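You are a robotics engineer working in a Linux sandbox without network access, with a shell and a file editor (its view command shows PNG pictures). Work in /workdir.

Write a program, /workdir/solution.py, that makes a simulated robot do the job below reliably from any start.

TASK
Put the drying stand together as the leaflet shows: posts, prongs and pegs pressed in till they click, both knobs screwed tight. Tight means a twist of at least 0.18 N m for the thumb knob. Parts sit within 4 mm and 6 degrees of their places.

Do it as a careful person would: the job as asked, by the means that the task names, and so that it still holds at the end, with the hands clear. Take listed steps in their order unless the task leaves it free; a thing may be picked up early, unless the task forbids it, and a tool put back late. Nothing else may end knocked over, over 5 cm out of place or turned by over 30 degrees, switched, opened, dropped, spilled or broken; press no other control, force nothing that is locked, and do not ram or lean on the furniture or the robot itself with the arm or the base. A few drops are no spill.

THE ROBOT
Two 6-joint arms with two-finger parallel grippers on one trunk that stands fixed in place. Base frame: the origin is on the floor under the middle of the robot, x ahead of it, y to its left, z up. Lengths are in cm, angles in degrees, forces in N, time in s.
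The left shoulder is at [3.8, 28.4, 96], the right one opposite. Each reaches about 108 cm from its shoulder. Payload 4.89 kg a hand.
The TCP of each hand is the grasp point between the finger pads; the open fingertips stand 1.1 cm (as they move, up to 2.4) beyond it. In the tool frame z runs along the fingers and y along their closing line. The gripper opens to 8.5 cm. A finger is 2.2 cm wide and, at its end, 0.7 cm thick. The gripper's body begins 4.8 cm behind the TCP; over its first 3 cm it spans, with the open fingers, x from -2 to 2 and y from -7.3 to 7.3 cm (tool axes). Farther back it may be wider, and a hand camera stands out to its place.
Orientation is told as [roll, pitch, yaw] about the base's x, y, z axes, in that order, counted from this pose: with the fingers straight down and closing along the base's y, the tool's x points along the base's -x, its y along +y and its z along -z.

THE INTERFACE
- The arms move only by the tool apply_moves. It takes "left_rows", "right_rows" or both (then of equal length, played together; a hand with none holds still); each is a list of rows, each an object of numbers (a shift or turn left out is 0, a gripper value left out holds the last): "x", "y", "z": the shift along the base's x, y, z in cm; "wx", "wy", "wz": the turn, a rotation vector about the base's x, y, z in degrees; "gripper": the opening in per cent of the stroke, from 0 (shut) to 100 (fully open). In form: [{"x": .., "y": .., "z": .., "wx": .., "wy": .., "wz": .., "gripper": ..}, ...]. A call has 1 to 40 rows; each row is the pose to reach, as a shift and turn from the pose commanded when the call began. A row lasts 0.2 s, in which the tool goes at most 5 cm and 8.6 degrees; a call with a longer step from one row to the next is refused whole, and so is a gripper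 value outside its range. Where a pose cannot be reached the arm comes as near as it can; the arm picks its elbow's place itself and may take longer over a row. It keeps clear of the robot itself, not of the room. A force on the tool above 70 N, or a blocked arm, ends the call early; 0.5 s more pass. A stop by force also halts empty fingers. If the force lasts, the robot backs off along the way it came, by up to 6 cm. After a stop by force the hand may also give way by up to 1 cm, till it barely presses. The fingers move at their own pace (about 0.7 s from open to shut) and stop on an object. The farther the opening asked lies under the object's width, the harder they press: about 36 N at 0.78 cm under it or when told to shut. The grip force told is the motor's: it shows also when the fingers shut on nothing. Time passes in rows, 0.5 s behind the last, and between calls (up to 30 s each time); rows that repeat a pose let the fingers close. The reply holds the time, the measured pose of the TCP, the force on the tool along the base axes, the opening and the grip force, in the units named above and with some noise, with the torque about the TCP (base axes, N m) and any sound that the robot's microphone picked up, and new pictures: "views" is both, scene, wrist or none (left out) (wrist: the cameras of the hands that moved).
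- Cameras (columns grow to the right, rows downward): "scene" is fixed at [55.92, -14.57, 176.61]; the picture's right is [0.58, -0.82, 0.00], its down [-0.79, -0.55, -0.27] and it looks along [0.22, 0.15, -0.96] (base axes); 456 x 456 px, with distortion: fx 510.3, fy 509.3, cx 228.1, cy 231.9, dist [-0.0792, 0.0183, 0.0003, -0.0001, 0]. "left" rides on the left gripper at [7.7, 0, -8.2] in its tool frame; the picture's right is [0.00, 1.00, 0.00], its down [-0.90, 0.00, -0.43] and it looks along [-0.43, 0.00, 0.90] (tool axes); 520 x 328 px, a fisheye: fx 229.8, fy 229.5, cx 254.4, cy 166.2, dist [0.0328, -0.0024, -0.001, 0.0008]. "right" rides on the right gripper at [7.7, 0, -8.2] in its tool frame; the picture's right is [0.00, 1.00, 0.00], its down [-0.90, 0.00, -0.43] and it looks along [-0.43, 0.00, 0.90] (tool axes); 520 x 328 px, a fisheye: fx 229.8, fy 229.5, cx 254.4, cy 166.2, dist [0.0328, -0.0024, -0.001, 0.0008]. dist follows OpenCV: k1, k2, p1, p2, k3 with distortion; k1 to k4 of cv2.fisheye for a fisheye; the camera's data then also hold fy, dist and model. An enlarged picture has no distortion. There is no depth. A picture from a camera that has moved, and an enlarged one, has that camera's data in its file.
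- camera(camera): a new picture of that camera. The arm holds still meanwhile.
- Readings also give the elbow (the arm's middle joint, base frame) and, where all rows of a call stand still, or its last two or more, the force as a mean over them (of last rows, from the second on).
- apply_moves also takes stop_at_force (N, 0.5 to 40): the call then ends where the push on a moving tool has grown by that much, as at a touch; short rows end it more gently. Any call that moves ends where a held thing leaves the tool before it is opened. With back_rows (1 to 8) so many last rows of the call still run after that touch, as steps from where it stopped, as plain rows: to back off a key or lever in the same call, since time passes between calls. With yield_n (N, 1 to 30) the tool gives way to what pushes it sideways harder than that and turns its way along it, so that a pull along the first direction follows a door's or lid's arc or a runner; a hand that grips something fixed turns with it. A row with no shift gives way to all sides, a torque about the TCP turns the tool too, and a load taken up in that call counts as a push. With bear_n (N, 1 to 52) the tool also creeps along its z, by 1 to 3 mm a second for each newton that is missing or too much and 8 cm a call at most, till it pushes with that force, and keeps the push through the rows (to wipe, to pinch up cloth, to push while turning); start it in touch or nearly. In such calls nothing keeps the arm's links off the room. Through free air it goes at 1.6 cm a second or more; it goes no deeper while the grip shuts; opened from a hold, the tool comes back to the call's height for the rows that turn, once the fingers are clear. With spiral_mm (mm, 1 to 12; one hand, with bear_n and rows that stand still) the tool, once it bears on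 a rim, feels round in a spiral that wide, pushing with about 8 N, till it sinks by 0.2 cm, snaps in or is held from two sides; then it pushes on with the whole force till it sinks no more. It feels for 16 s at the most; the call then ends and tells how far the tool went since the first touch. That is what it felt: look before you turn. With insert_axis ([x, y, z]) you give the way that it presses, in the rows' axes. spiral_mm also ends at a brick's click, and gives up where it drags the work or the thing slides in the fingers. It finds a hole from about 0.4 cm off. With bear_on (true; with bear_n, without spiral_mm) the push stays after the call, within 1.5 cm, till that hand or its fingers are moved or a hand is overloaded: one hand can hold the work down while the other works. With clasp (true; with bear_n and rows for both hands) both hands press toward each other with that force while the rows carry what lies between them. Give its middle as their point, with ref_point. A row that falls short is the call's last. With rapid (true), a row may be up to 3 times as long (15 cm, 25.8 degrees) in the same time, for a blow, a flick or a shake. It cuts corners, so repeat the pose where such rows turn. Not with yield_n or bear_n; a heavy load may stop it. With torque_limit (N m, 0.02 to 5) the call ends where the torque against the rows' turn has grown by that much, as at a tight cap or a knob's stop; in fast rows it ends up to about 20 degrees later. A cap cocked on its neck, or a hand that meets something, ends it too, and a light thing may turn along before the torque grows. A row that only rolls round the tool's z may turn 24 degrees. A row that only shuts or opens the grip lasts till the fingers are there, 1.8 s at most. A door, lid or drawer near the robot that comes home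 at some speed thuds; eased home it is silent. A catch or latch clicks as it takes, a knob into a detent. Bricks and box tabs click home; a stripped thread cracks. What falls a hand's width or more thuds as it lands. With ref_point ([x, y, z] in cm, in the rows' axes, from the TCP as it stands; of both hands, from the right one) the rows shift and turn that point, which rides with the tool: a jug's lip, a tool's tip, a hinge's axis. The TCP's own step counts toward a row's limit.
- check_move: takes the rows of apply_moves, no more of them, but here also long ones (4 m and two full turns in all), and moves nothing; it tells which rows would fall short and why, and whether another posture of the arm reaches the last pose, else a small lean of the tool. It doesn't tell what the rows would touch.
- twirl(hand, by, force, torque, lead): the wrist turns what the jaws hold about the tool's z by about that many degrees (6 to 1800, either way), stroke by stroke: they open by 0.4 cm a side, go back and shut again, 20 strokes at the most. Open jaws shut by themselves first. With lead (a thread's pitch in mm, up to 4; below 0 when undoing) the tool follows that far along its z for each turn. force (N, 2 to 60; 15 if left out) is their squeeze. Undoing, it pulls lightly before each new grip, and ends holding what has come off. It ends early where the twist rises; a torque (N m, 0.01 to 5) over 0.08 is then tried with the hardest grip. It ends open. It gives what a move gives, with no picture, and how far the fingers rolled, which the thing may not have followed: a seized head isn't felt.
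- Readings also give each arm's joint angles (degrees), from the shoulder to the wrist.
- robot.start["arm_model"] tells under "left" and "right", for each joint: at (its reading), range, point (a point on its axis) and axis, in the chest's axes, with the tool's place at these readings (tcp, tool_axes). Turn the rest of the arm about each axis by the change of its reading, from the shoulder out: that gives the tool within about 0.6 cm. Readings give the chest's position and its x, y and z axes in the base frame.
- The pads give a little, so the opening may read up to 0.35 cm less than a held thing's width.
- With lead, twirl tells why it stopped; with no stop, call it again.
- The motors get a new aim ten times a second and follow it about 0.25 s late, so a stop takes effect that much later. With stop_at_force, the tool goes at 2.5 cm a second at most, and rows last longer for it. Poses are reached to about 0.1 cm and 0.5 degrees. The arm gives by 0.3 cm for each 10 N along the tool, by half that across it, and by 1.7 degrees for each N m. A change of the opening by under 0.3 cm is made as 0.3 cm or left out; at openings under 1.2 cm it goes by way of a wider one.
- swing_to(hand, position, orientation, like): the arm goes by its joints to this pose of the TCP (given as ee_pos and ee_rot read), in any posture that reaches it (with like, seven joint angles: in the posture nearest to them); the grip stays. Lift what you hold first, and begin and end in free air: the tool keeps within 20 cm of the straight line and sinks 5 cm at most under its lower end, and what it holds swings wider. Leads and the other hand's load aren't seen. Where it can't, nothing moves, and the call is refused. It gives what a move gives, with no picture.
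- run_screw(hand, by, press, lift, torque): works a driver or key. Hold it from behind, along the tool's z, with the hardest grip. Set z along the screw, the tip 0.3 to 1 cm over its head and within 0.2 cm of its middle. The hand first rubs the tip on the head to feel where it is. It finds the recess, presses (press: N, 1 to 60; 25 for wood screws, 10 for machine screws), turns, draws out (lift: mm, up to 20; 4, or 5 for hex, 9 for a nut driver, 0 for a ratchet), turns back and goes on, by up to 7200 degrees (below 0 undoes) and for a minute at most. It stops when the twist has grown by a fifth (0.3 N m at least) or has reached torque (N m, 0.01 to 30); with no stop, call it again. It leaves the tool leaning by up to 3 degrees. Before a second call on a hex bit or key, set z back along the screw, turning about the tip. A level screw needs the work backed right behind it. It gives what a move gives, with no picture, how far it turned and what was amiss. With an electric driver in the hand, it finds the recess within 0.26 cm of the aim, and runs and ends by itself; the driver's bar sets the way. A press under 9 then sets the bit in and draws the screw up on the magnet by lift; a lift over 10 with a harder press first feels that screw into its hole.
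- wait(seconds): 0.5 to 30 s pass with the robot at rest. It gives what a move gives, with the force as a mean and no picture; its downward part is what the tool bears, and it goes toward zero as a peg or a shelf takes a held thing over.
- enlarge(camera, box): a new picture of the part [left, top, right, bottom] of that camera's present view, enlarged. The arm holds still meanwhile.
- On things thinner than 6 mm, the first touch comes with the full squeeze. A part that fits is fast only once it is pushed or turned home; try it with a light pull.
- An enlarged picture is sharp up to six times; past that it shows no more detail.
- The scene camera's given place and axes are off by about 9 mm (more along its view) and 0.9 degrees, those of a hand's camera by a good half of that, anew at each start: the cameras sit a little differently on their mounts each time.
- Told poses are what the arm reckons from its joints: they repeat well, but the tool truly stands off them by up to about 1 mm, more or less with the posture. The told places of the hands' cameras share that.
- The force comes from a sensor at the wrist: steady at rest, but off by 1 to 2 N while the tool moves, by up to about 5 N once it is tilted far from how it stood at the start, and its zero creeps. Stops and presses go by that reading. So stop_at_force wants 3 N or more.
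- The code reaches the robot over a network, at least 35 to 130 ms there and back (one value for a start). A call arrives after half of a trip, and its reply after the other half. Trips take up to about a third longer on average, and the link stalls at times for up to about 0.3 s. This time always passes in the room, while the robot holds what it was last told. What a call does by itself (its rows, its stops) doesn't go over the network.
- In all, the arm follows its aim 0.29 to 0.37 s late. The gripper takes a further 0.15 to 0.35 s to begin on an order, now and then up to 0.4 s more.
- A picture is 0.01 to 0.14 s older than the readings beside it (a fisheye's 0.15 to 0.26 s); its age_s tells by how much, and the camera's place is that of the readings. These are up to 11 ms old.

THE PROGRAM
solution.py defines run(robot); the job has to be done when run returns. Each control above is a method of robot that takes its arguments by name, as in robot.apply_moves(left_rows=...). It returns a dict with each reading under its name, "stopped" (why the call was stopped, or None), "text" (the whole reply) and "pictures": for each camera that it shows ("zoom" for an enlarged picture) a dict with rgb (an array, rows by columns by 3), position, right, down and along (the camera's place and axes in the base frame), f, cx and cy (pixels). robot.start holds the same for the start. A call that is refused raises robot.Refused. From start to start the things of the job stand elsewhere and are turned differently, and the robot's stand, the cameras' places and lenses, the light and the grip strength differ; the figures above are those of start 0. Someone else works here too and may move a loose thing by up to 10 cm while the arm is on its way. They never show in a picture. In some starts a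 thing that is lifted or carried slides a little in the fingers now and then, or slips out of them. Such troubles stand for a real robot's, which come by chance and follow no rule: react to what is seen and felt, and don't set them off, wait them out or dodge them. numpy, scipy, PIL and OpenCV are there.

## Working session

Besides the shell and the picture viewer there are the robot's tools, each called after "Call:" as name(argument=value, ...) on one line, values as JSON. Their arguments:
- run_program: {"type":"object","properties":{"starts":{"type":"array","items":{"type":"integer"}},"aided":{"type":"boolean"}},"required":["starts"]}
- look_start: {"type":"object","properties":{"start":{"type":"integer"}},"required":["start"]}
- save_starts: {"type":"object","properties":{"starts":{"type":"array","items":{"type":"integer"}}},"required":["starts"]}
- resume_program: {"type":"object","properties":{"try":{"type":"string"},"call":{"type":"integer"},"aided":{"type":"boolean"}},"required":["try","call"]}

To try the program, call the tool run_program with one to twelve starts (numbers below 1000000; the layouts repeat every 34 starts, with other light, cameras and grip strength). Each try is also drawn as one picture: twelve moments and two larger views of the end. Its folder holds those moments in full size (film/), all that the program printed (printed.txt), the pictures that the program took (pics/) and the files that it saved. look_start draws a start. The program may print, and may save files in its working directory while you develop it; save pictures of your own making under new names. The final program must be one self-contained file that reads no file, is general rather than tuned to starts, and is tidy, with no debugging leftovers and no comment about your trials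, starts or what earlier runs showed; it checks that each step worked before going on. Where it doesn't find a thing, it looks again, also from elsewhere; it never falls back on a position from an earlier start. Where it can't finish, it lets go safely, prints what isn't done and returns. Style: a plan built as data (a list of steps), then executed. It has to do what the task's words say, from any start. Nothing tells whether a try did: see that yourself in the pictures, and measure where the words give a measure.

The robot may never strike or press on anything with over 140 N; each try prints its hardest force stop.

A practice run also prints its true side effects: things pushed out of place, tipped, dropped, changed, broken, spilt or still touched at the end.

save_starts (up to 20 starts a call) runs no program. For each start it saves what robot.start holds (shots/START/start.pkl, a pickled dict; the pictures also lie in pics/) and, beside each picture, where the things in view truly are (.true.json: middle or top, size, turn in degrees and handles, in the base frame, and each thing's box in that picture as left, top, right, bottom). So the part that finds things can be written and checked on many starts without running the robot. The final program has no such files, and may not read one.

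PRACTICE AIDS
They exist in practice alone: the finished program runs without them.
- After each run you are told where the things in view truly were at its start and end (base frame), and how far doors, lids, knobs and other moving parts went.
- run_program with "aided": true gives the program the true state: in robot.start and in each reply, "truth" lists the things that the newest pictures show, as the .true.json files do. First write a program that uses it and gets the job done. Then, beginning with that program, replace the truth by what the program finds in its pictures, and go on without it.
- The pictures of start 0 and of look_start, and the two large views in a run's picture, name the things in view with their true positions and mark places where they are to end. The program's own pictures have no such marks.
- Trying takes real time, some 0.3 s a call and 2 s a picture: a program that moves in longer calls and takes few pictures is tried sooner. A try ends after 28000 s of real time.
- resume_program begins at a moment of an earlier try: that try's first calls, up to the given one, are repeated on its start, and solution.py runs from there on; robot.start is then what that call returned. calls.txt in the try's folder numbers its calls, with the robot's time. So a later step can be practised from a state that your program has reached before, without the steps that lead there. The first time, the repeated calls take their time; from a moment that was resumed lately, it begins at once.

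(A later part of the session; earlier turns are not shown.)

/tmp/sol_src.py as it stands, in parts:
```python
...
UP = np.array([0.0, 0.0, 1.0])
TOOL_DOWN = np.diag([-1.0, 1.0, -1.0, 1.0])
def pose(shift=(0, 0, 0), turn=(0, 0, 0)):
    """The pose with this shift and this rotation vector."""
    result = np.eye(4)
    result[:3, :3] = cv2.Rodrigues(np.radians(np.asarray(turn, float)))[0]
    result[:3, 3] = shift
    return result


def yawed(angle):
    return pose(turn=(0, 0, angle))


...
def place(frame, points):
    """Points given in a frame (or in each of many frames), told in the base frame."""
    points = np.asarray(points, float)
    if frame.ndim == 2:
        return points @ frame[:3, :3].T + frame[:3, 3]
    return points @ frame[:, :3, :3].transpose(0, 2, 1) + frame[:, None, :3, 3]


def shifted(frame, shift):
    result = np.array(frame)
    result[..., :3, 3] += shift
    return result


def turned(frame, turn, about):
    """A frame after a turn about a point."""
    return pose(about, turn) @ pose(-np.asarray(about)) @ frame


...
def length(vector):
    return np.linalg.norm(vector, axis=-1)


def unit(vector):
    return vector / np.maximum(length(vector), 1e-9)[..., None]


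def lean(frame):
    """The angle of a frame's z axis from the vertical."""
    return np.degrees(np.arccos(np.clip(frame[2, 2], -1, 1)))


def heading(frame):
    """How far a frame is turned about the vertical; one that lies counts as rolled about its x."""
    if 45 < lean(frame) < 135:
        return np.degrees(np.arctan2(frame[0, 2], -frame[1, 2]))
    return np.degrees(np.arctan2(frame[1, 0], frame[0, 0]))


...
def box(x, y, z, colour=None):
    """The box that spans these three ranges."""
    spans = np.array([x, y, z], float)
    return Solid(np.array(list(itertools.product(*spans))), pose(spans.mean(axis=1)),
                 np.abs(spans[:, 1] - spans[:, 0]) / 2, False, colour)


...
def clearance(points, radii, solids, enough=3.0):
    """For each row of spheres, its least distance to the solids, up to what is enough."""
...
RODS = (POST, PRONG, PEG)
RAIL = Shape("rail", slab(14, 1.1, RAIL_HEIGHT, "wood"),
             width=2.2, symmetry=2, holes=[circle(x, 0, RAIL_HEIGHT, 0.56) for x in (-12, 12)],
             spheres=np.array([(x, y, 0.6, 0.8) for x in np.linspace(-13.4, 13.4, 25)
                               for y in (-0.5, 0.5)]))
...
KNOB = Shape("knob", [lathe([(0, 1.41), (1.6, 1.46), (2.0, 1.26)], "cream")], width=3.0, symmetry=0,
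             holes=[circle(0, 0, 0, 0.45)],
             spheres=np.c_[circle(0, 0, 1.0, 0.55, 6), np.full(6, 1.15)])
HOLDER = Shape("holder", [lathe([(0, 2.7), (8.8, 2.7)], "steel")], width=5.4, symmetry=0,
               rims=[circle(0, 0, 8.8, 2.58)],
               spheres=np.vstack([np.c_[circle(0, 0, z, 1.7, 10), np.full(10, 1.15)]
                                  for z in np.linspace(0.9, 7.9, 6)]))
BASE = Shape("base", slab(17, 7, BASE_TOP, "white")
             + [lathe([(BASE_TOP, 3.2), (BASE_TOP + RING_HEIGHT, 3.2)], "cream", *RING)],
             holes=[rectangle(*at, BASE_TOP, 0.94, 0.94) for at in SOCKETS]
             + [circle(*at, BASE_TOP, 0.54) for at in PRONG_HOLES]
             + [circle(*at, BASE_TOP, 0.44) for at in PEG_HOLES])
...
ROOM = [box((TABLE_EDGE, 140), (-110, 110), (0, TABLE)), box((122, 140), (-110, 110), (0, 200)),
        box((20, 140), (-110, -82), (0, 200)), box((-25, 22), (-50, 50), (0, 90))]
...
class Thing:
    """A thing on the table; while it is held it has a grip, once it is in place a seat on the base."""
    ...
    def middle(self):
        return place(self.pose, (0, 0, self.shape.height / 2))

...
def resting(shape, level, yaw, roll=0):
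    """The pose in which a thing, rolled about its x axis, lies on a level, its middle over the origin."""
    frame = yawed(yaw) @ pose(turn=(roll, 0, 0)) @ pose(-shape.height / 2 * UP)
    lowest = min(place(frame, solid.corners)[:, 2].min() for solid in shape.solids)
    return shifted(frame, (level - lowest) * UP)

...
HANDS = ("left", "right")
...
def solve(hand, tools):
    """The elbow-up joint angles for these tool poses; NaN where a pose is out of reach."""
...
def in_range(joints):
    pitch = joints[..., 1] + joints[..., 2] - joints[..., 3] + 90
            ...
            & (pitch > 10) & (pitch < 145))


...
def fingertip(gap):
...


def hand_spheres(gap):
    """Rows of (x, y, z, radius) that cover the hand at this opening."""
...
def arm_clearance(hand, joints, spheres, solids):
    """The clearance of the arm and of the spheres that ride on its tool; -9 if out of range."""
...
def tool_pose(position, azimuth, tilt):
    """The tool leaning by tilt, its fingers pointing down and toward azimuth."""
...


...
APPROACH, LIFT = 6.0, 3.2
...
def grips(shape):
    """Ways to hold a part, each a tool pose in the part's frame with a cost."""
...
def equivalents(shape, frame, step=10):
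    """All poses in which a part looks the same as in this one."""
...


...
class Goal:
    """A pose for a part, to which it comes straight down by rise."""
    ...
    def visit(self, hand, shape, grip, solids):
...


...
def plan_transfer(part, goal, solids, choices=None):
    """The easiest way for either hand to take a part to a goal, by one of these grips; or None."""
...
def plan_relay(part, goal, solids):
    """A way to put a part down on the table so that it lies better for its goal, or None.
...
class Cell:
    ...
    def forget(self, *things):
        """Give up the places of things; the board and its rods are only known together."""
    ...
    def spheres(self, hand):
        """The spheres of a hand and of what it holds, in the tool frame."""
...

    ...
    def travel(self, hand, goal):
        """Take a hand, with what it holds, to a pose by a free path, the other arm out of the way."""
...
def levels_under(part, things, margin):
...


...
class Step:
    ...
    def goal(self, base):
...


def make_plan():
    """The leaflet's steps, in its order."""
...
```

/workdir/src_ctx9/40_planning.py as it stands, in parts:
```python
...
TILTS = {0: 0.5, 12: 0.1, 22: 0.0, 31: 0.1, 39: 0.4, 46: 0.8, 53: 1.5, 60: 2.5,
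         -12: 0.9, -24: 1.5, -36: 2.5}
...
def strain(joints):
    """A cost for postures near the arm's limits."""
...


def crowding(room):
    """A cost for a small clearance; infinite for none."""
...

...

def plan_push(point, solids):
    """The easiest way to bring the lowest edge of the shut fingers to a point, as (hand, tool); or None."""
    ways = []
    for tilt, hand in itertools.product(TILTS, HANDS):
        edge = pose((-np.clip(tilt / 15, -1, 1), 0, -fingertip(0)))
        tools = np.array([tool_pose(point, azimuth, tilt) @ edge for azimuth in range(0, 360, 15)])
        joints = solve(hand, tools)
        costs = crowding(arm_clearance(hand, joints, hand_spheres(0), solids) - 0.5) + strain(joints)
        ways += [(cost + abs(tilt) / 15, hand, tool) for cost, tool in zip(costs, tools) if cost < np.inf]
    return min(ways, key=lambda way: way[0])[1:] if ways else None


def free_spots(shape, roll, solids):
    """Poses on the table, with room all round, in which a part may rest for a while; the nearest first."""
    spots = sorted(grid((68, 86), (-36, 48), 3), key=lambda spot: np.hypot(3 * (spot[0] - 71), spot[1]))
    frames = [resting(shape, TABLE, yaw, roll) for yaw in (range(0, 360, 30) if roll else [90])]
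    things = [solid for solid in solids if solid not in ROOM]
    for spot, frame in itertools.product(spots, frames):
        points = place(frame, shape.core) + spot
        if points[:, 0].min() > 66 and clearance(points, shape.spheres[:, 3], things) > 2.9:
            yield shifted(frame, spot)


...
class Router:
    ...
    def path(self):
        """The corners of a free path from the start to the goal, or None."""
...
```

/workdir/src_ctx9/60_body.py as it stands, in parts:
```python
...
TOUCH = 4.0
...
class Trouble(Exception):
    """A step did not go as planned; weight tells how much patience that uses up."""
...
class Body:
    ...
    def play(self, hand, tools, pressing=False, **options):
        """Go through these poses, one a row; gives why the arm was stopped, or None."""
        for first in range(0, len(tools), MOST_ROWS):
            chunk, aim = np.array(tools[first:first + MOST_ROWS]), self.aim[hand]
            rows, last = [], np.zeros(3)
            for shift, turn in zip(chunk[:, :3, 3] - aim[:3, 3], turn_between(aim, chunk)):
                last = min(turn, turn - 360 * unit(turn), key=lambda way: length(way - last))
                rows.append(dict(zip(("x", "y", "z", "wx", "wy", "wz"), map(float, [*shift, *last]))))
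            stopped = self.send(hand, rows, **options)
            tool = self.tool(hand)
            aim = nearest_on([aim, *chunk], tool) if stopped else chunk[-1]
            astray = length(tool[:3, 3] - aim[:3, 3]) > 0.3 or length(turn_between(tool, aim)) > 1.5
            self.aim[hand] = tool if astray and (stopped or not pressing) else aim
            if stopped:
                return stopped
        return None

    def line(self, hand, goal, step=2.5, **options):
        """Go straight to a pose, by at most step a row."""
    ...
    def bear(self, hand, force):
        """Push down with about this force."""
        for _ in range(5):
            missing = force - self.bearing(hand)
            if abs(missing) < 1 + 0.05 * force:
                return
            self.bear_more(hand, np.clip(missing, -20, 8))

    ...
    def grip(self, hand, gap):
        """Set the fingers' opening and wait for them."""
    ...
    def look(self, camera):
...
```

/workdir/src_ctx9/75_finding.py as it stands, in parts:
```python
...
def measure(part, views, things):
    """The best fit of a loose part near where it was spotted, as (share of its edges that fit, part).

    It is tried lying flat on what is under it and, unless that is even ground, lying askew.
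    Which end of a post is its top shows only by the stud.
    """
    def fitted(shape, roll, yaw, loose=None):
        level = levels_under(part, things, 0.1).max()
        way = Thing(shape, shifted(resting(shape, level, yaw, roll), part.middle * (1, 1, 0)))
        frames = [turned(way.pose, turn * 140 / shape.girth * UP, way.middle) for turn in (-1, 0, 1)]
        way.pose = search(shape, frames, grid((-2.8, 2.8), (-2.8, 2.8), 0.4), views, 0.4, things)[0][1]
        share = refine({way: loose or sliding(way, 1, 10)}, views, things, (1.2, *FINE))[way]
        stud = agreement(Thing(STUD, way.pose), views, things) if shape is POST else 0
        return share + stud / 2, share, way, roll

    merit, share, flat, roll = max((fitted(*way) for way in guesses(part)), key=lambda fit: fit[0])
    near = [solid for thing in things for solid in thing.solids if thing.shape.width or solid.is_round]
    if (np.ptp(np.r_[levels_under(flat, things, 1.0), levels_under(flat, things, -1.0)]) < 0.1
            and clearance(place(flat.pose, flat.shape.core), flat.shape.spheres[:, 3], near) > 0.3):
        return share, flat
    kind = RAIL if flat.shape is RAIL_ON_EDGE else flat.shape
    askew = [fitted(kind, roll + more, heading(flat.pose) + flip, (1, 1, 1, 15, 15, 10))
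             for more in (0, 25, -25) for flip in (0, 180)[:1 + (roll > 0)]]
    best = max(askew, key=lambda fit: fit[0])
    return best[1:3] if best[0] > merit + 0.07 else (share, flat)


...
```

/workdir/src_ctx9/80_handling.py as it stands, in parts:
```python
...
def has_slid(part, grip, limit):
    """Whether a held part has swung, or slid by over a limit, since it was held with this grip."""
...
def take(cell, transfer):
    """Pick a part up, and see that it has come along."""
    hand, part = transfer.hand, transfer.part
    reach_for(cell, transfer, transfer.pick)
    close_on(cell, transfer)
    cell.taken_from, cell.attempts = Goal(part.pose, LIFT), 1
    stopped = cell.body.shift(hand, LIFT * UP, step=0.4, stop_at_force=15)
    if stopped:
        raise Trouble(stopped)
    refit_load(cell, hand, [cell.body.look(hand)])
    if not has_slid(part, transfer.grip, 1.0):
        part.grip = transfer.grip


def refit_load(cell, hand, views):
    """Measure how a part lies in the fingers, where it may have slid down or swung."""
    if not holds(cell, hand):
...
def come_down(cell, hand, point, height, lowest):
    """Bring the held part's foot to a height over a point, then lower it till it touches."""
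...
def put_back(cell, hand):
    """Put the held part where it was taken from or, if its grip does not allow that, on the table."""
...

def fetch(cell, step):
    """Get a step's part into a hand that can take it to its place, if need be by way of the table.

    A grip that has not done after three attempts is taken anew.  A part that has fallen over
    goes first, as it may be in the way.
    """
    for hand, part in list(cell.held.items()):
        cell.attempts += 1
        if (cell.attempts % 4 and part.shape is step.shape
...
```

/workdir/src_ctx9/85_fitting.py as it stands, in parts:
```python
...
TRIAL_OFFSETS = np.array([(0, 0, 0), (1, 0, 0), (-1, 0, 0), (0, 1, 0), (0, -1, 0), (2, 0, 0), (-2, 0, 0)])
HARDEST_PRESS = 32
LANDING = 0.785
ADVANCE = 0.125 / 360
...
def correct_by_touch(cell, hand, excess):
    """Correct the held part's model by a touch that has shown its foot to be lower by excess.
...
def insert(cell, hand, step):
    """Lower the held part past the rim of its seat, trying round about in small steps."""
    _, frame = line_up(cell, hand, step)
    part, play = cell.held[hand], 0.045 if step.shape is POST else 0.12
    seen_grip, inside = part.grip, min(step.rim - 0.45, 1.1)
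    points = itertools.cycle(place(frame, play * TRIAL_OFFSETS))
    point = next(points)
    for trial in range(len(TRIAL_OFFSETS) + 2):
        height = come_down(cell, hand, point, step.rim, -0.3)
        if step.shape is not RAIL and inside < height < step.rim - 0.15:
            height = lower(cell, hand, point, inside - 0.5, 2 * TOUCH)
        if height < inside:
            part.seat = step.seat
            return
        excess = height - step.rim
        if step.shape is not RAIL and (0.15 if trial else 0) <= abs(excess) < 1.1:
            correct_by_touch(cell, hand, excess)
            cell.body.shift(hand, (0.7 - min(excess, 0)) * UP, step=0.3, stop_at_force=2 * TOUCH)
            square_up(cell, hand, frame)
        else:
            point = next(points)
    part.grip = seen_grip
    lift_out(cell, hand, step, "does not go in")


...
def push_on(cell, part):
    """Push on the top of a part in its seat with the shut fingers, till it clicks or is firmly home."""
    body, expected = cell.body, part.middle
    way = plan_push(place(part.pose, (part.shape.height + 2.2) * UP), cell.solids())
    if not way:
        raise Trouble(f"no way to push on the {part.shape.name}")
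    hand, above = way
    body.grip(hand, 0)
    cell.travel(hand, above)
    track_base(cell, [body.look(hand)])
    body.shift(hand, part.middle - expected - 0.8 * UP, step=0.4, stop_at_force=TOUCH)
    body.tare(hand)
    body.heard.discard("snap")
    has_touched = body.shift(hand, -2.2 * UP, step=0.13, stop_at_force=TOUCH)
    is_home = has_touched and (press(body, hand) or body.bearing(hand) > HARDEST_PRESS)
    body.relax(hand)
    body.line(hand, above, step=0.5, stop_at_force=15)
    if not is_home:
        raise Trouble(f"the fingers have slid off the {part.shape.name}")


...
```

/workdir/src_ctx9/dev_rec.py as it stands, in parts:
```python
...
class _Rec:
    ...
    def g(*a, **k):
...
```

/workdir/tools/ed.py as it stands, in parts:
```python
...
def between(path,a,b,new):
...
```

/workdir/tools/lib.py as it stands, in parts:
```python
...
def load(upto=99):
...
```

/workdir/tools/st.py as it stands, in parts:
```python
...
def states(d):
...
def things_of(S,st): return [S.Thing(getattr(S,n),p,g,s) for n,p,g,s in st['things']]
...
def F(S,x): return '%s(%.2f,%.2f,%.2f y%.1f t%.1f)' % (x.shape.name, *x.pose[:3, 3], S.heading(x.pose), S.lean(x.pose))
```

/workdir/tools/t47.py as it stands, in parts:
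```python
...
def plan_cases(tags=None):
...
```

```bash
cd /workdir; python - <<'E'
import re,glob,numpy as np
for f in sorted(glob.glob('runs/02[1245]_start*/log.txt')):
    L=open(f).read().split('\n'); ev=[]
    for l in L:
        m=re.match(r'(\d+) t(\d+)   load .*dfoot \[(.*?)\] rot \[(.*?)\] (\w+)\(',l)
        if m:
            d=np.array(m[3].split(),float); r=np.array(m[4].split(),float)
            if np.linalg.norm(d)>.55 or np.linalg.norm(r)>3: ev.append('%s t%s %s d%.1f r%.0f'%(m[1],m[2],m[5],d[2],np.linalg.norm(r)))
        m=re.match(r'(\d+) t(\d+) !!.*(left the tool|thud)',l)
        if m: ev.append('%s t%s %s'%(m[1],m[2],m[3][:4].upper()))
    if ev: print(f[5:17],' | '.join(ev[:9]))
E
```

```text
021_start1/l 160 t458 post d0.9 r19 | 218 t603 post d0.6 r2 | 260 t676 LEFT
021_start10/ 163 t324 rail d-0.5 r5
021_start13/ 91 t196 post d0.6 r2
021_start15/ 433 t1062 LEFT
021_start2/l 576 t1424 LEFT
021_start3/l 96 t195 post d0.5 r2 | 99 t199 post d-0.6 r0
021_start4/l 86 t180 post d0.6 r2
021_start5/l 91 t195 post d0.9 r2 | 94 t198 post d-0.9 r1
021_start7/l 87 t188 LEFT
024_start103 118 t270 LEFT
024_start115 298 t687 LEFT
024_start116 85 t200 post d0.7 r2
024_start120 116 t377 post d0.6 r2
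024_start122 86 t199 post d0.7 r2
024_start123 86 t203 post d0.8 r2
025_start139 60 t149 post d0.6 r2 | 112 t240 rail d1.2 r0 | 118 t252 LEFT
025_start141 86 t202 post d0.6 r2 | 554 t1194 holder d1.6 r2
025_start145 85 t197 post d0.5 r2
025_start147 394 t915 LEFT | 537 t1182 LEFT
025_start153 90 t205 post d0.6 r2 | 137 t309 post d0.8 r0 | 190 t406 knob d0.7 r0
025_start158 88 t209 post d0.7 r2 | 113 t257 LEFT | 584 t1292 holder d0.4 r1
025_start159 213 t564 post d0.6 r2
```

```bash
cd /workdir/tools; cat t36.py; cat > t67.py <<'E'
from st import *
import time
S=load(); globals().update({k:v for k,v in vars(S).items() if not k.startswith('__')})
st=[s for s in states('/workdir/runs/025_start139') if s['n']<=157][-1]
K=[t for t in things_of(S,st) if t.shape is not RAIL]; print([F(S,k) for k in K])
part=Thing(RAIL,pose((97.6,24.16,74),(0,0,80.8))); base=[k for k in K if k.shape is BASE][0]
solids=ROOM+[box((-25,140),(76.6,140),(0,200))]+[s for k in K for s in k.solids]; goal=make_plan()[2].goal(base)
mid=RAIL.height/2*UP
for roll in (0,13,26,35,45):
  for sg in (1,-1):
    ways=[(turned(g,(sg*roll,0,0),mid),c) for g,c in grips(RAIL)]
    for hand in HANDS:
        n=[in_range(solve(hand,equivalents(RAIL,part.pose)@g)).sum() for g,c in ways]
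        v=[(Goal(part.pose,LIFT).visit(hand,RAIL,g,solids),g) for g,c in ways]
        print(sg*roll,hand,'reach',sum(n),'visits',[(round(x.cost,1),g[:3,3].round(1).tolist()) for x,g in v if x][:3])
E
python t67.py
```

```text
# planner coverage for fallen parts
from reach import *
rng=np.random.default_rng(int(sys.argv[2])); shape=globals()[sys.argv[1]]; res=[]
for trial in range(int(sys.argv[3])):
    s=rng.integers(24); W=world(s); B=[t for t in W if t.shape is BASE][0]; plan=make_plan()
    k=rng.choice([i for i,x in enumerate(plan) if x.shape is shape]); step=plan[k]
    for x in plan[:k]:
        p=[t for t in W if t.shape.name==x.shape.name and t.seat is None][0]; p.pose=x.goal(B).frame; p.seat=x.seat; p.shape=x.shape
    part=[t for t in W if t.shape is shape and t.seat is None][0]; W.remove(part); src=part.middle; goal=step.goal(B); sol=ROOM+[x for t in W for x in t.solids]
    while True:
        at=src+rng.uniform(.2,1.1)*(goal.frame[:3,3]-src)+rng.normal(size=3)*6; roll=float(sys.argv[4]) if len(sys.argv)>4 else shape.lying
        part=Thing(shape,shifted(resting(shape,74,rng.uniform(0,360),roll),at*(1,1,0))); lv=levels_under(part,W,.1); part.pose[2,3]+=lv.max()-74
        if (lv==lv.max()).mean()>.7 and at[0]>64 and clearance(place(part.pose,shape.spheres[:,:3]+0)+.35*UP,shape.spheres[:,3],sol)>-.3: break
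    t=time.time(); tag=''
    for _ in range(3):
        w=not (shape is KNOB and lean(part.pose)>6) and plan_transfer(part,goal,sol)
        if w: tag+='D%d'%round(lean(w.grip@TOOL_DOWN)); break
        w=plan_relay(part,goal,sol)
        if not w: tag+='**NONE(s%d %s %s y%d)'%(s,step.name,part.middle.round(),heading(part.pose)); break
        tag+='R'; f=w.goal.frame; part=Thing(shape,shifted(resting(shape,74,heading(f),shape.lying*(lean(f)>55)),Thing(shape,f).middle*(1,1,0)))
    print(tag+':%.0fs'%(time.time()-t),end=' ',flush=True)
print()
['base(81.28,27.57,74.00 y-90.8 t0.0)', 'board(82.41,-6.67,74.00 y-90.3 t0.0)', 'post(85.72,15.51,74.80 y-90.8 t0.0)', 'post(86.04,39.51,74.80 y-90.8 t0.0)', 'prong(87.62,-4.19,75.10 y-90.3 t0.0)', 'prong(87.59,-9.19,75.10 y-90.3 t0.0)', 'peg(87.57,-14.19,75.10 y-90.3 t0.0)', 'peg(87.55,-19.19,75.10 y-90.3 t0.0)', 'leaflet(104.71,14.86,74.68 y-88.4 t0.9)', 'holder(81.24,3.38,74.80 y12.4 t0.0)', 'knob(69.16,-10.88,74.00 y11.0 t0.0)', 'knob(65.26,-5.30,74.00 y6.5 t0.0)']
0 left reach 0 visits []
0 right reach 0 visits []
0 left reach 0 visits []
0 right reach 0 visits []
13 left reach 80 visits []
13 right reach 0 visits []
-13 left reach 77 visits []
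-13 right reach 0 visits []
26 left reach 80 visits []
26 right reach 0 visits []
-26 left reach 80 visits []
-26 right reach 0 visits []
35 left reach 80 visits []
35 right reach 0 visits []
-35 left reach 80 visits []
-35 right reach 0 visits []
45 left reach 80 visits []
45 right reach 0 visits []
-45 left reach 80 visits []
-45 right reach 2 visits []
```

```bash
cd /workdir/tools; export OMP_NUM_THREADS=1; timeout 500 python t47.py 2>&1 | tail -50
```

```text
68@124 post [89. 23. 84.] y58 t0 direct 2.4 0s
73@88 post [92. 24. 78.] y-178 t90 direct 2.6 0s
73@278 peg [81. 14. 75.] y82 t92 relay 1.1 1s
75@98 post [91. 12. 78.] y-176 t90 direct 2.6 0s
75@189 prong [102.   6.  75.] y-2 t91 **NONE**  1s
75@355 peg [87.  2. 75.] y179 t92 direct 4.4 0s
75@687 holder [82.  3. 77.] y-58 t90 direct 1.9 0s
76@313 knob [ 80. -24.  76.] y11 t90 relay 2.8 2s
78@652 prong [93.  9. 78.] y164 t91 direct 3.3 0s
79@196 knob [80. -3. 76.] y-80 t126 **NONE**  1s
79@369 peg [84. -7. 76.] y-153 t94 direct 3.4 0s
82@88 post [84. 16. 75.] y-81 t90 relay 5.4 1s
82@291 prong [87.  7. 77.] y112 t90 relay 2.8 1s
82@412 peg [80. -2. 76.] y27 t92 direct 1.4 0s
84@62 post [84. 11. 82.] y0 t47 direct 3.0 0s
84@229 post [88. 32. 75.] y-179 t90 **NONE**  0s
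84@400 peg [84.  3. 76.] y-170 t95 relay 3.1 2s
84@531 holder [79.  5. 79.] y0 t0 direct 1.7 0s
86@66 post [88. 21. 84.] y6 t0 direct 0.2 0s
86@1005 peg [88.  8. 75.] y-30 t92 direct 3.7 0s
86@1281 holder [75. 14. 82.] y0 t0 direct 0.0 0s
89@160 post [94. 15. 78.] y99 t93 relay 2.7 1s
89@370 knob [71. -5. 75.] y0 t0 direct 2.4 0s
89@499 peg [63.  1. 75.] y147 t92 direct 1.0 0s
91@62 post [90. -3. 78.] y-167 t90 direct 3.7 0s
91@244 post [97. 14. 75.] y144 t90 relay 6.9 1s
```

```bash
cd /workdir; for s in 147 146 141 153; do echo "--$s"; grep -n "TROUBLE" runs/025_start$s/log.txt | cut -c1-120; done; echo; awk '/TROUBLE the hand has not got/{for(i=NR-4;i<NR;i++)print a[i]; print; c=5; next} c>0{print; c--} {a[NR]=$0}' runs/025_start146/log.txt | cut -c1-200; echo; grep -B12 -A3 "TROUBLE" runs/025_start141/log.txt | grep -v "plan " | cut -c1-200
```

```text
--147
154:394 t915 TROUBLE stopped in row 22 (left hand): the held thing left the tool; the commanded pose is now the measured
233:537 t1182 TROUBLE stopped in row 8 (left hand): the held thing left the tool; the commanded pose is now the measured
245:574 t1270 TROUBLE the holder is not where it was
252:593 t1312 TROUBLE the holder is not where it was
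--146
59:146 t316 TROUBLE the hand has not got round the rail
--141
247:565 t1211 TROUBLE the holder has caught on one side
--153
56:133 t306 TROUBLE the post does not go in

129 t283   down 4.00 -> -0.14 lat [0.09 0.07] F [0.57 1.61 2.79]
138 t298  measure rail(71.09,0.07,74.00 y90.4 t0.0) -> [0.73 rail(71.03,-0.03,74.00 y90.7 t0.0)]
138 t298  plan rail [left 3.98 tilt 22.00 [-7.41 0.00 2.96]] 1.0s
145 t314   gone? rail 0.00
146 t316 TROUBLE the hand has not got round the rail
146 t316 == rail
149 t322  review [base board post post prong prong peg peg leaflet holder knob knob]
155 t333   sits None 0.12 None base(87.75,14.16,74.00 y-90.5 t0.0) T[87.8, 14.2, 76.1] z74.0 y-90 t0
161 t345  measure rail(76.39,-2.76,74.84 y92.7 t0.0) -> [0.71 rail(76.57,-2.76,74.00 y92.8 t0.0)]
161 t345 found rail(76.57,-2.76,74.00 y92.8 t0.0) T[76.6, -2.8, 74.6] z74.0 y93 t0 q 0.71 1

538 t1165    more 3.50 z 83.84 F [1.14 -0.61 10.89]
542 t1172   sits peg(73.18,28.52,75.78 y-175.0 t0.3) 0.92 T[73.3, 28.5, 80.6] z75.9 y-155 t0 base(79.99,26.14,73.95 y-174.8 t0.0) T[80.2, 26.1, 76.1] z74.0 y-175 t0
542 t1172 == holder
548 t1184   reach left holder(81.13,-1.51,74.80 y10.6 t0.0) T[81.3, -1.5, 79.2] z74.8 y180 t0 q [0.58 0.69] sweep 0.00
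549 t1186   grip 23.20 5.41
551 t1189   load a [0.69 0.69 0.68] dfoot [0.07 -0.02 0.08] rot [-0.03 -0.06 -0.00] holder(81.07,-1.59,77.98 y10.3 t0.6) T[81.3, -1.5, 82.4] z78.0 y180 t0 gap 5.41
554 t1194   load a [0.54 0.54 0.64] dfoot [0.19 -0.05 1.61] rot [-0.32 -1.72 0.02] holder(66.40,28.00,78.28 y-14.9 t1.3) T[66.8, 27.9, 84.2] z79.8 y155 t0 gap 5.41
557 t1196   load a [0.30 0.26 0.38] dfoot [-0.07 -0.00 -0.01] rot [0.01 0.58 -0.00] holder(66.66,27.85,79.95 y-14.9 t1.0) T[66.8, 27.8, 85.9] z81.4 y155 t1 gap 5.41
560 t1201   lined q [0.88 0.53] base(80.00,26.18,74.00 y-174.8 t0.0) sweep 0.00 turn [-0.28 0.14 0.16]
563 t1208   down 4.00 -> -0.27 lat [0.05 0.01] F [0.15 -0.20 0.43]
564 t1208   load a [0.46 0.57 0.53] dfoot [0.04 0.04 0.39] rot [-0.01 -0.14 0.00] holder(66.58,27.95,76.85 y-14.9 t0.3) T[66.8, 27.9, 83.2] z78.7 y155 t1 gap 5.41
565 t1211 TROUBLE the holder has caught on one side
565 t1211 == holder
569 t1214   load a [0.34 0.25 0.36] dfoot [-0.13 -0.04 0.02] rot [-0.07 0.76 0.01] holder(66.75,27.85,79.97 y-14.9 t1.3) T[66.8, 27.8, 86.3] z81.9 y155 t1 gap 5.41
572 t1218   lined q [0.88 0.52] base(79.97,26.16,74.00 y-174.7 t0.0) sweep 0.00 turn [0.25 -0.08 0.15]
```

```bash
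cd /workdir; awk '$1>=530' runs/025_start147/log.txt | grep -v "plan \|more" | cut -c1-200 | head -50; echo; grep -B14 -A8 "TROUBLE" runs/025_start153/log.txt | grep -v "plan " | cut -c1-200
```

```text
533 t1173   reach left holder(81.21,-11.53,74.80 y-22.9 t0.0) T[81.3, -11.5, 79.2] z74.8 y180 t0 q [0.55 0.74] sweep 0.00
534 t1176   grip 24.20 5.32
536 t1179   load a [0.54 0.59 0.63] dfoot [0.04 -0.01 -0.00] rot [0.08 0.01 -0.01] holder(81.30,-11.45,78.07 y-22.9 t0.9) T[81.4, -11.4, 79.5] z75.1 y-177 t0 gap 5.24
537 t1182 !! None stopped in row 8 (left hand): the held thing left the tool; the commanded pose is now the measured one
537 t1182 TROUBLE stopped in row 8 (left hand): the held thing left the tool; the commanded pose is now the measured one
537 t1182 == holder
541 t1189  review [base post post leaflet rail knob knob board prong peg peg prong]
547 t1200   sits None 0.31 None base(81.52,15.92,74.00 y-92.9 t0.0) T[81.5, 15.9, 76.1] z74.0 y-93 t0
553 t1213  measure holder(79.57,-3.00,74.70 y0.1 t0.1) -> [0.48 holder(79.88,-3.35,74.00 y8.7 t0.0)]
559 t1236  measure holder(74.01,-3.48,77.45 y93.4 t90.0) -> [0.48 holder(76.91,-1.18,76.70 y91.4 t90.0)]
559 t1236  measure holder(81.06,-0.79,77.41 y-0.2 t0.1) -> [0.23 holder(82.58,1.46,77.50 y8.0 t0.0)]
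565 t1249  measure holder(87.70,-6.01,80.16 y-0.4 t90.0) -> [0.28 holder(85.44,-4.93,79.30 y0.2 t90.0)]
565 t1249  measure holder(86.43,-8.68,77.50 y-0.0 t0.1) -> [0.23 holder(87.17,-8.16,77.94 y7.7 t28.1)]
571 t1263  measure holder(79.57,-3.00,74.70 y0.1 t0.1) -> [0.46 holder(79.89,-3.34,74.00 y9.1 t0.0)]
571 t1263 found holder(79.88,-3.35,74.00 y8.7 t0.0) T[79.8, -4.1, 78.9] z73.9 y-178 t14 q 0.48 1
574 t1270 TROUBLE the holder is not where it was
574 t1270 == holder
577 t1276  review [base post post leaflet rail knob knob board prong peg peg prong]
583 t1288   sits None 0.31 None base(81.51,15.88,74.00 y-92.9 t0.0) T[81.5, 15.9, 76.1] z74.0 y-93 t0
589 t1300  measure holder(79.54,-2.97,74.72 y0.0 t0.2) -> [0.56 holder(79.73,-3.87,74.38 y-6.1 t5.4)]
589 t1300 found holder(79.73,-3.87,74.38 y-6.1 t5.4) T[79.8, -4.1, 78.9] z73.9 y-178 t14 q 0.56 1
593 t1312 TROUBLE the holder is not where it was
593 t1312 == holder
596 t1318  review [base post post leaflet rail knob knob board prong peg peg prong]
602 t1329   sits None 0.33 None base(81.54,15.90,74.00 y-92.9 t0.0) T[81.5, 15.9, 76.1] z74.0 y-93 t0
608 t1342  measure holder(79.54,-2.93,74.75 y0.2 t0.1) -> [0.60 holder(79.98,-5.44,74.46 y16.2 t16.3)]
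608 t1342 found holder(79.98,-5.44,74.46 y16.2 t16.3) T[79.8, -4.1, 78.9] z73.9 y-178 t14 q 0.60 1
614 t1353   reach left holder(80.01,-5.53,74.44 y-22.3 t16.3) T[79.8, -4.1, 78.9] z73.9 y-178 t14 q [0.61 0.74] sweep 0.00
615 t1355   grip 20.20 5.24
617 t1358   load a [0.83 0.83 0.83] dfoot [0.33 0.06 0.03] rot [-0.10 -1.04 0.02] holder(79.89,-5.51,77.69 y-22.6 t16.2) T[79.8, -4.1, 82.0] z77.0 y-178 t15 gap 5.24
620 t1360   load a [0.79 0.68 0.81] dfoot [0.33 0.02 -0.01] rot [-0.21 -1.80 -0.00] holder(77.76,2.99,80.04 y-23.3 t1.1) T[77.7, 3.0, 84.6] z80.0 y-177 t3 gap 5.24
623 t1365   lined q [0.91 0.65] base(81.43,16.01,74.00 y-92.9 t0.0) sweep 0.00 turn [-0.15 -0.04 0.31]
626 t1371   down 4.00 -> 0.41 lat [0.10 -0.08] F [1.44 -1.17 -0.15]
627 t1373   down 8.00 -> 0.28 lat [0.18 -0.14] F [3.74 -3.17 5.95]
628 t1373   load a [0.92 0.92 0.92] dfoot [0.07 0.01 0.00] rot [-0.04 -0.15 0.01] holder(77.88,2.85,77.77 y-23.2 t0.6) T[77.8, 3.0, 82.3] z77.9 y-177 t0 gap 5.29
632 t1380   sits holder(77.80,2.79,77.23 y-93.0 t0.9) 0.71 T[77.8, 2.9, 81.8] z77.4 y-177 t0 base(81.43,15.97,74.00 y-93.0 t0.0) T[81.5, 15.9, 76.1] z74.0 y-93 t0

107 t240   down 4.00 -> 1.38 lat [0.02 -0.01] F [-0.30 0.20 1.26]
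108 t242   down 8.00 -> 1.38 lat [0.02 -0.02] F [-0.10 0.30 1.76]
111 t250   down 4.00 -> 1.36 lat [0.04 -0.02] F [-0.50 0.10 1.06]
112 t252   down 8.00 -> 1.36 lat [0.06 -0.02] F [-0.10 0.20 1.66]
115 t260   down 4.00 -> 1.38 lat [0.00 -0.03] F [-0.20 0.10 1.56]
116 t262   down 8.00 -> 1.38 lat [0.02 -0.04] F [0.00 -0.20 1.86]
119 t270   down 4.00 -> 1.36 lat [0.04 -0.01] F [-0.50 -0.30 1.26]
120 t272   down 8.00 -> 1.36 lat [0.04 0.00] F [0.20 0.10 2.06]
123 t280   down 4.00 -> 1.37 lat [0.03 0.01] F [0.10 0.10 1.86]
124 t282   down 8.00 -> 1.37 lat [0.06 0.00] F [0.00 0.30 1.66]
127 t290   down 4.00 -> 1.37 lat [0.01 -0.05] F [-0.30 0.00 1.76]
128 t292   down 8.00 -> 1.37 lat [-0.00 -0.02] F [0.60 -0.30 1.76]
131 t300   down 4.00 -> 1.37 lat [-0.01 0.00] F [-0.80 -0.20 1.16]
132 t302   down 8.00 -> 1.37 lat [0.01 -0.00] F [-0.20 -0.20 1.56]
133 t306 TROUBLE the post does not go in
133 t306 == post 2
137 t309   load a [0.46 0.90 0.88] dfoot [0.09 -0.04 0.85] rot [-0.18 -0.17 -0.02] post(74.82,25.01,78.91 y15.1 t0.2) T[75.0, 25.0, 88.0] z78.5 y-75 t0 gap 1.80
140 t310   load a [0.90 0.90 0.93] dfoot [-0.01 0.03 0.00] rot [-0.01 -0.00 -0.01] post(74.81,24.99,79.74 y15.1 t0.2) T[75.0, 25.0, 88.9] z79.4 y-75 t0 gap 1.80
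141 t312   lined q [0.84 0.94] base(76.21,37.78,74.00 y104.9 t0.0) sweep 0.00 turn [-0.02 -0.24 -0.20]
144 t321   down 4.00 -> 0.52 lat [0.07 0.02] F [-0.28 0.01 2.02]
145 t323    more 7 z 91.81 F [-0.77 0.00 6.75]
146 t324    more 3.50 z 91.80 F [-1.20 0.12 10.63]
147 t325    more 3.50 z 91.79 F [-0.59 0.21 14.20]
```

```bash
cd /workdir; cat > /tmp/e3.py <<'E'
import sys; sys.path.insert(0,'/workdir/tools'); from ed import *
sub('60_body.py','''            if stopped:
                return stopped
        return None

    def line''','''            if stopped and "left the tool" in stopped:
                raise Trouble("the part has slipped out of the fingers")
            if stopped:
                return stopped
        return None

    def line''')
sub('80_handling.py','''    refit_load(cell, hand, [cell.body.look(hand)])
    if not has_slid(part, transfer.grip, 1.0):
        part.grip = transfer.grip
''','''    refit_load(cell, hand, [cell.body.look(hand)])
    if part.shape.name in ("rail", "knob") and length((part.grip - transfer.grip)[:3, 3]) > 0.8:
        put_back(cell, hand)
        raise Trouble(f"the {part.shape.name} has slid to the very fingertips")
    if not has_slid(part, transfer.grip, 1.0):
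        part.grip = transfer.grip
''')
sub('75_finding.py','''    askew = [fitted(kind, roll + more, heading(flat.pose) + flip, (1, 1, 1, 15, 15, 10))
             for more in (0, 25, -25) for flip in (0, 180)[:1 + (roll > 0)]]
''','''    tip, turns = 15 if kind is HOLDER else 25, (0, 180) if roll else (0,) if kind is RAIL else (0, 90)
    askew = [fitted(kind, roll + more, heading(flat.pose) + turn, (1, 1, 1, 15, 15, 10))
             for more in (0, tip, -tip) for turn in turns]
''')
sub('85_fitting.py','''        height = come_down(cell, hand, point, step.rim, -0.3)
        if step.shape''','''        height = come_down(cell, hand, point, step.rim, -DEEPEST - 0.2)
        if height < -DEEPEST:
            break
        if height < -0.3:
            correct_by_touch(cell, hand, height)
        if step.shape''')
sub('85_fitting.py','HARDEST_PRESS = 32\n','DEEPEST = 1.8\nHARDEST_PRESS = 32\n')
between('40_planning.py','def plan_push(','def free_spots','''def plan_push(points, solids, margin):
    """The easiest way to lead the shut fingers' lowest edge through points, each with its obstacles.

    Gives the hand and the tool's pose at the first point, or None.
    """
    ways = []
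    for tilt, hand in itertools.product(TILTS, HANDS):
        edge = pose((-np.clip(tilt / 15, -1, 1), 0, -fingertip(0)))
        tools = np.array([tool_pose(points[0], azimuth, tilt) @ edge for azimuth in range(0, 360, 15)])
        costs = np.full(len(tools), abs(tilt) / 15)
        for point, obstacles in zip(points, solids):
            alive = costs < np.inf
            joints = solve(hand, shifted(tools[alive], point - points[0]))
            room = arm_clearance(hand, joints, hand_spheres(0), obstacles) - margin
            costs[alive] += (crowding(room) + strain(joints)) / len(points)
        ways += [(cost, hand, tool) for cost, tool in zip(costs, tools) if cost < np.inf]
    return min(ways, key=lambda way: way[0])[1:] if ways else None


def plan_shove(part, solids):
    """A way to push a part to where it has more room or is nearer, as (hand, tool above, shift); or None."""
    core, radii = place(part.pose, part.shape.core) + 0.4 * UP, part.shape.spheres[:, 3]
    things = [solid for solid in solids if solid not in ROOM]

    def merit(shift):
        room = clearance((core + shift)[:, None], radii[:, None], things)
        return room.mean() - 0.3 * max(0, (part.middle + shift)[0] - 86)

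    shoves = []
    for turn, far in itertools.product(range(0, 360, 45 if part.shape is KNOB else 90), (3, 6, 10)):
        shift = far * yawed(heading(part.pose) + turn)[:3, 0]
        swept = np.linspace(core, core + shift, 2 * far + 1)[2:]
        if swept[-1, :, 0].min() > min(66, core[:, 0].min()) and clearance(swept, radii, things).min() > -0.15:
            shoves.append((merit(shift) - merit(0 * UP) - 0.02 * far, shift))
    height = min(solid.corners[:, 2].min() for solid in part.solids) + 0.35
    for (gain, shift), aside in itertools.product(sorted(shoves, key=lambda way: -way[0]), (0, 0.6, -0.6)):
        way = unit(shift)
        behind = ((part.middle - core) @ way + radii).max() + 1.5
        start = part.middle * (1, 1, 0) + height * UP - behind * way + aside * np.cross(UP, way)
        points = [start + LIFT * UP, start, start + shift / 2, start + shift + 0.5 * way]
        push = gain > 0.1 and plan_push(points, [solids + part.solids] * 2 + [solids] * 2, 0)
        if push:
            return *push, shift + 0.5 * way
    return None


''')
sub('85_fitting.py','''plan_push(place(part.pose, (part.shape.height + 2.2) * UP), cell.solids())''','''plan_push([place(part.pose, (part.shape.height + 2.2) * UP)], [cell.solids()], 0.5)''')
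sub('80_handling.py','''def fetch(cell, step):''','''def shove(cell, part):
    """Push a part that cannot be taken as it lies to a better place; tells whether there was a way."""
    way = (part.shape not in RODS or lean(part.pose) > 20) and plan_shove(part, cell.solids(part))
    if way:
        body, (hand, above, shift) = cell.body, way
        body.grip(hand, 0)
        cell.travel(hand, above)
        cell.forget(part)
        if not body.shift(hand, -LIFT * UP, step=0.4, stop_at_force=TOUCH):
            body.shift(hand, shift, step=0.4, stop_at_force=TOUCH)
            body.shift(hand, -0.4 * unit(shift))
        body.shift(hand, (above - body.aim[hand])[2, 3] * UP, step=0.5, stop_at_force=15)
        raise Trouble(f"the {part.shape.name} has had to be pushed")


def fetch(cell, step):''')
E
python /tmp/e3.py; sed -n '/^def fetch/,$p' src/80_handling.py; cat tools/reach.py | head -40
```

```text
def fetch(cell, step):
    """Get a step's part into a hand that can take it to its place, if need be by way of the table.

    A grip that has not done after three attempts is taken anew.  A part that has fallen over
    goes first, as it may be in the way.
    """
    for hand, part in list(cell.held.items()):
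        cell.attempts += 1
        if (cell.attempts % 4 and part.shape is step.shape
                and step.goal(cell.base).visit(hand, part.shape, part.grip, cell.solids())):
            return hand
        put_back(cell, hand)
    for _ in range(4):
        take_stock(cell, step)
        goal, parts = step.goal(cell.base), [part for part in cell.all(step.shape) if part.is_loose]
        for some in ([part for part in parts if lean(part.pose) > 20], parts):
            direct = [plan_transfer(part, goal, cell.solids(part)) for part in some
                      if part.shape is step.shape and not (part.shape is KNOB and lean(part.pose) > 6)]
            if any(direct):
                transfer = min(filter(None, direct), key=lambda way: way.cost)
                take(cell, transfer)
                return transfer.hand
            relay = next(filter(None, (plan_relay(part, goal, cell.solids(part)) for part in some)), None)
            if relay:
                lay_out(cell, relay)
                break
        else:
            cell.forget(*parts)
            break
    raise Trouble(f"no way to take the {step.shape.name} to its place")

from lib import *; from layouts import truth,start
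import time
S=load(90); globals().update({k:v for k,v in S.__dict__.items() if k[:2]!="__"})
def world(s):
    W=[]
    sh={'base':BASE,'rail':RAIL,'holder':HOLDER,'post':POST,'knob':KNOB,'prong':PRONG,'peg':PEG}
    for t in truth(s):
        for k,v in sh.items():
            if t['name'].endswith(k):
                c=t['centre']; z=t['foot_top_z'][0]
                if t['tilt']>60: v=RAIL_ON_EDGE
                elif t['tilt']: z=max(z,75 if v is RAIL else 74.8)
                W.append(Thing(v,pose((c[0],c[1],z),(0,0,t['yaw']))))
    p=max((t for t in W if t.shape is POST),key=lambda t:t.pose[1,3])
    by=p.pose[1,3]-12.5
    W.append(Thing(BOARD,pose((p.pose[0,3]-5.2,by,74),(0,0,-90))))
    W.append(Thing(LEAFLET,pose((101,by+20,74),(0,0,-80))))
    return W
if __name__=='__main__':
  for s in map(int,sys.argv[1:]):
    W=world(s); B=[t for t in W if t.shape is BASE][0]; out=[]; t0=time.time()
    for step in make_plan():
        goal=step.goal(B); sol=lambda p:ROOM+[x for t in W if t is not p for x in t.solids]
        parts=[t for t in W if t.shape.name==step.shape.name and t.seat is None]
        ways=[w for w in (plan_transfer(p,goal,sol(p)) for p in parts if p.shape is step.shape) if w]; tag=''
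        if not ways: ways=[w for w in (plan_relay(p,goal,sol(p)) for p in parts) if w]; tag='RELAY'
        if ways:
            w=min(ways,key=lambda w:w.cost); part=w.part; v=w.goal.visit(w.hand,part.shape,w.grip,sol(part))
            out.append('%s%s:%s%d(%.1f)%s'%(tag,step.name[:2],w.hand[0],round(lean(w.grip@TOOL_DOWN)),w.cost,v.sweep or ''))
        else: out.append(step.name+':**NONE**'); part=parts[0]
        part.pose=goal.frame; part.seat=step.seat; part.shape=step.shape
    print(s,' '.join(out),'%.0fs'%(time.time()-t0),flush=True)
```

```bash
cd /workdir; cat > /tmp/e4.py <<'E'
import sys; sys.path.insert(0,'/workdir/tools'); from ed import *
sub('80_handling.py','''        raise Trouble(f"the {part.shape.name} has had to be pushed")
''','''    return bool(way)
''')
sub('80_handling.py','''        else:
            cell.forget(*parts)
            break
''','''        else:
            if not any(shove(cell, part) for part in sorted(parts, key=lambda part: -lean(part.pose))):
                cell.forget(*parts)
                break
''')
sub('80_handling.py','    for _ in range(4):\n        take_stock','    for _ in range(5):\n        take_stock')
E
python /tmp/e4.py; cd tools; cat > t68.py <<'E'
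from t47 import *
def go(tag,part,goal,solids,K):
    out=[]; t=time.time()
    for _ in range(5):
        if not(part.shape is KNOB and lean(part.pose)>6) and plan_transfer(part,goal,solids): out.append('direct'); break
        if plan_relay(part,goal,solids): out.append('relay'); break
        w=plan_shove(part,solids)
        if not w: out.append('**NONE**'); break
        out.append('shove %s t%d %s'%(w[0][0],lean(w[1]@TOOL_DOWN),w[2][:2].round()))
        part=Thing(part.shape,shifted(part.pose,w[2]-.5*unit(w[2])))
        if part.shape is KNOB: part.pose=shifted(resting(KNOB,74,heading(part.pose),90),part.middle*(1,1,0))
        lv=levels_under(part,K,.1).max(); part.pose[2,3]+=lv-min(s.corners[:,2].min() for s in part.solids)
    print(tag,part.shape.name,part.middle.round(),out,'%.0fs'%(time.time()-t),flush=True)
if __name__=='__main__':
    for tag,part,K,goal,solids in plan_cases(['75@189','79@196','84@229']): go(tag,part,goal,solids,K)
    st=[s for s in states('/workdir/runs/025_start139') if s['n']<=157][-1]
    K=[t for t in things_of(S,st) if t.shape is not RAIL]; base=[k for k in K if k.shape is BASE][0]
    go('139',Thing(RAIL,pose((97.6,24.16,74),(0,0,80.8))),make_plan()[2].goal(base),ROOM+[box((-25,140),(76.6,140),(0,200))]+[s for k in K for s in k.solids],K)
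E
python t68.py
```

```text
75@189 prong [102.   6.  75.] ['**NONE**'] 1s
79@196 knob [70. -4. 75.] ['shove l t0 [-10.  -2.]', 'relay'] 4s
84@229 post [88. 42. 75.] ['shove l t0 [-0. 10.]', 'direct'] 1s
139 rail [92. 25. 75.] ['shove l t36 [-6.  1.]', 'direct'] 1s
```

```bash
cd /workdir/tools; python - <<'E'
s=open('t36.py').read()
s=s.replace("""        if not w: tag+='**NONE""","""        if not w:
            v=plan_shove(part,sol)
            if v:
                tag+='S'; part=Thing(shape,shifted(part.pose,v[2]-.5*unit(v[2]))); part.pose[2,3]+=levels_under(part,W,.1).max()-min(x.corners[:,2].min() for x in part.solids); continue
        if not w: tag+='**NONE""").replace("range(3):","range(5):").replace("print(tag+':%.0fs'%(time.time()-t),end=' ',flush=True)","print(tag if 'S' in tag or 'N' in tag else '.',end=' ',flush=True)").replace("size=3)*6","size=3)*8")
open('t36.py','w').write(s)
E
export OMP_NUM_THREADS=1; (for k in POST PRONG PEG; do timeout 170 python t36.py $k 1 45; echo; done) > /tmp/o1 2>&1 & (timeout 170 python t36.py RAIL 1 30 0; echo; timeout 200 python t36.py KNOB 1 30; echo; timeout 150 python t36.py HOLDER 1 30; echo) > /tmp/o2 2>&1; wait; cat /tmp/o1 /tmp/o2
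```

```text
. **NONE(s10 post 2 [109.  27.  75.] y-169) **NONE(s20 post 1 [92. 13. 75.] y2) . . . . . . . . . . . . . . . . . . . . . . . . . . . . . . . . . . . . . . **NONE(s21 post 1 [95. 21. 75.] y167) . . . 

. . . . . . . . . . . . . . . SD54 . . . . . SD62 . . **NONE(s23 prong 2 [98. -2. 75.] y-139) **NONE(s9 prong 1 [97. 22. 75.] y0) . . . . . . . . . . . . . . . . . . . 

. **NONE(s20 peg 2 [98. 18. 75.] y-169) . . . . . SRD54 . . . **NONE(s8 peg 1 [86. 31. 78.] y6) . . . . . . . . **NONE(s8 peg 1 [94. 13. 75.] y-19) . . . . . . . **NONE(s3 peg 1 [94. 19. 75.] y-104) . **NONE(s15 peg 2 [92. 18. 78.] y-25) . . . . . . SD62 . . . . . . . 

. . **NONE(s2 rail [85. 29. 75.] y6) . **NONE(s11 rail [91. 14. 75.] y87) . . **NONE(s4 rail [81. 21. 75.] y-164) . . . . . . . S**NONE(s1 rail [97. 11. 75.] y-78) . . . . . . . . . . . . . Traceback (most recent call last):
  File "/workdir/tools/t36.py", line 9, in <module>
    part=[t for t in W if t.shape is shape and t.seat is None][0]; W.remove(part); src=part.middle; goal=step.goal(B); sol=ROOM+[x for t in W for x in t.solids]
         ~~~~~~~~~~~~~~~~~~~~~~~~~~~~~~~~~~~~~~~~~~~~~~~~~~~~~^^^
IndexError: list index out of range

**NONE(s11 knob 2 [90. 20. 75.] y152) . . . **NONE(s7 knob 2 [98.  7. 75.] y22) SRD12 . . . S**NONE(s9 knob 2 [90.  8. 75.] y-147) . SRD12 SSSRD12 . . SRD12 . . S**NONE(s9 knob 1 [84.  7. 75.] y-111) . . . . . . SRD0 **NONE(s19 knob 1 [84.  0. 76.] y-142) 
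. . . . . **NONE(s10 holder [91.  8. 80.] y131) . **NONE(s10 holder [77.  4. 77.] y-177) . . . . . . . **NONE(s21 holder [87. 31. 80.] y-111) . **NONE(s19 holder [81. 25. 80.] y33) . . SRD22 . **NONE(s23 holder [86. 26. 80.] y-26) . . . . . . . 
```

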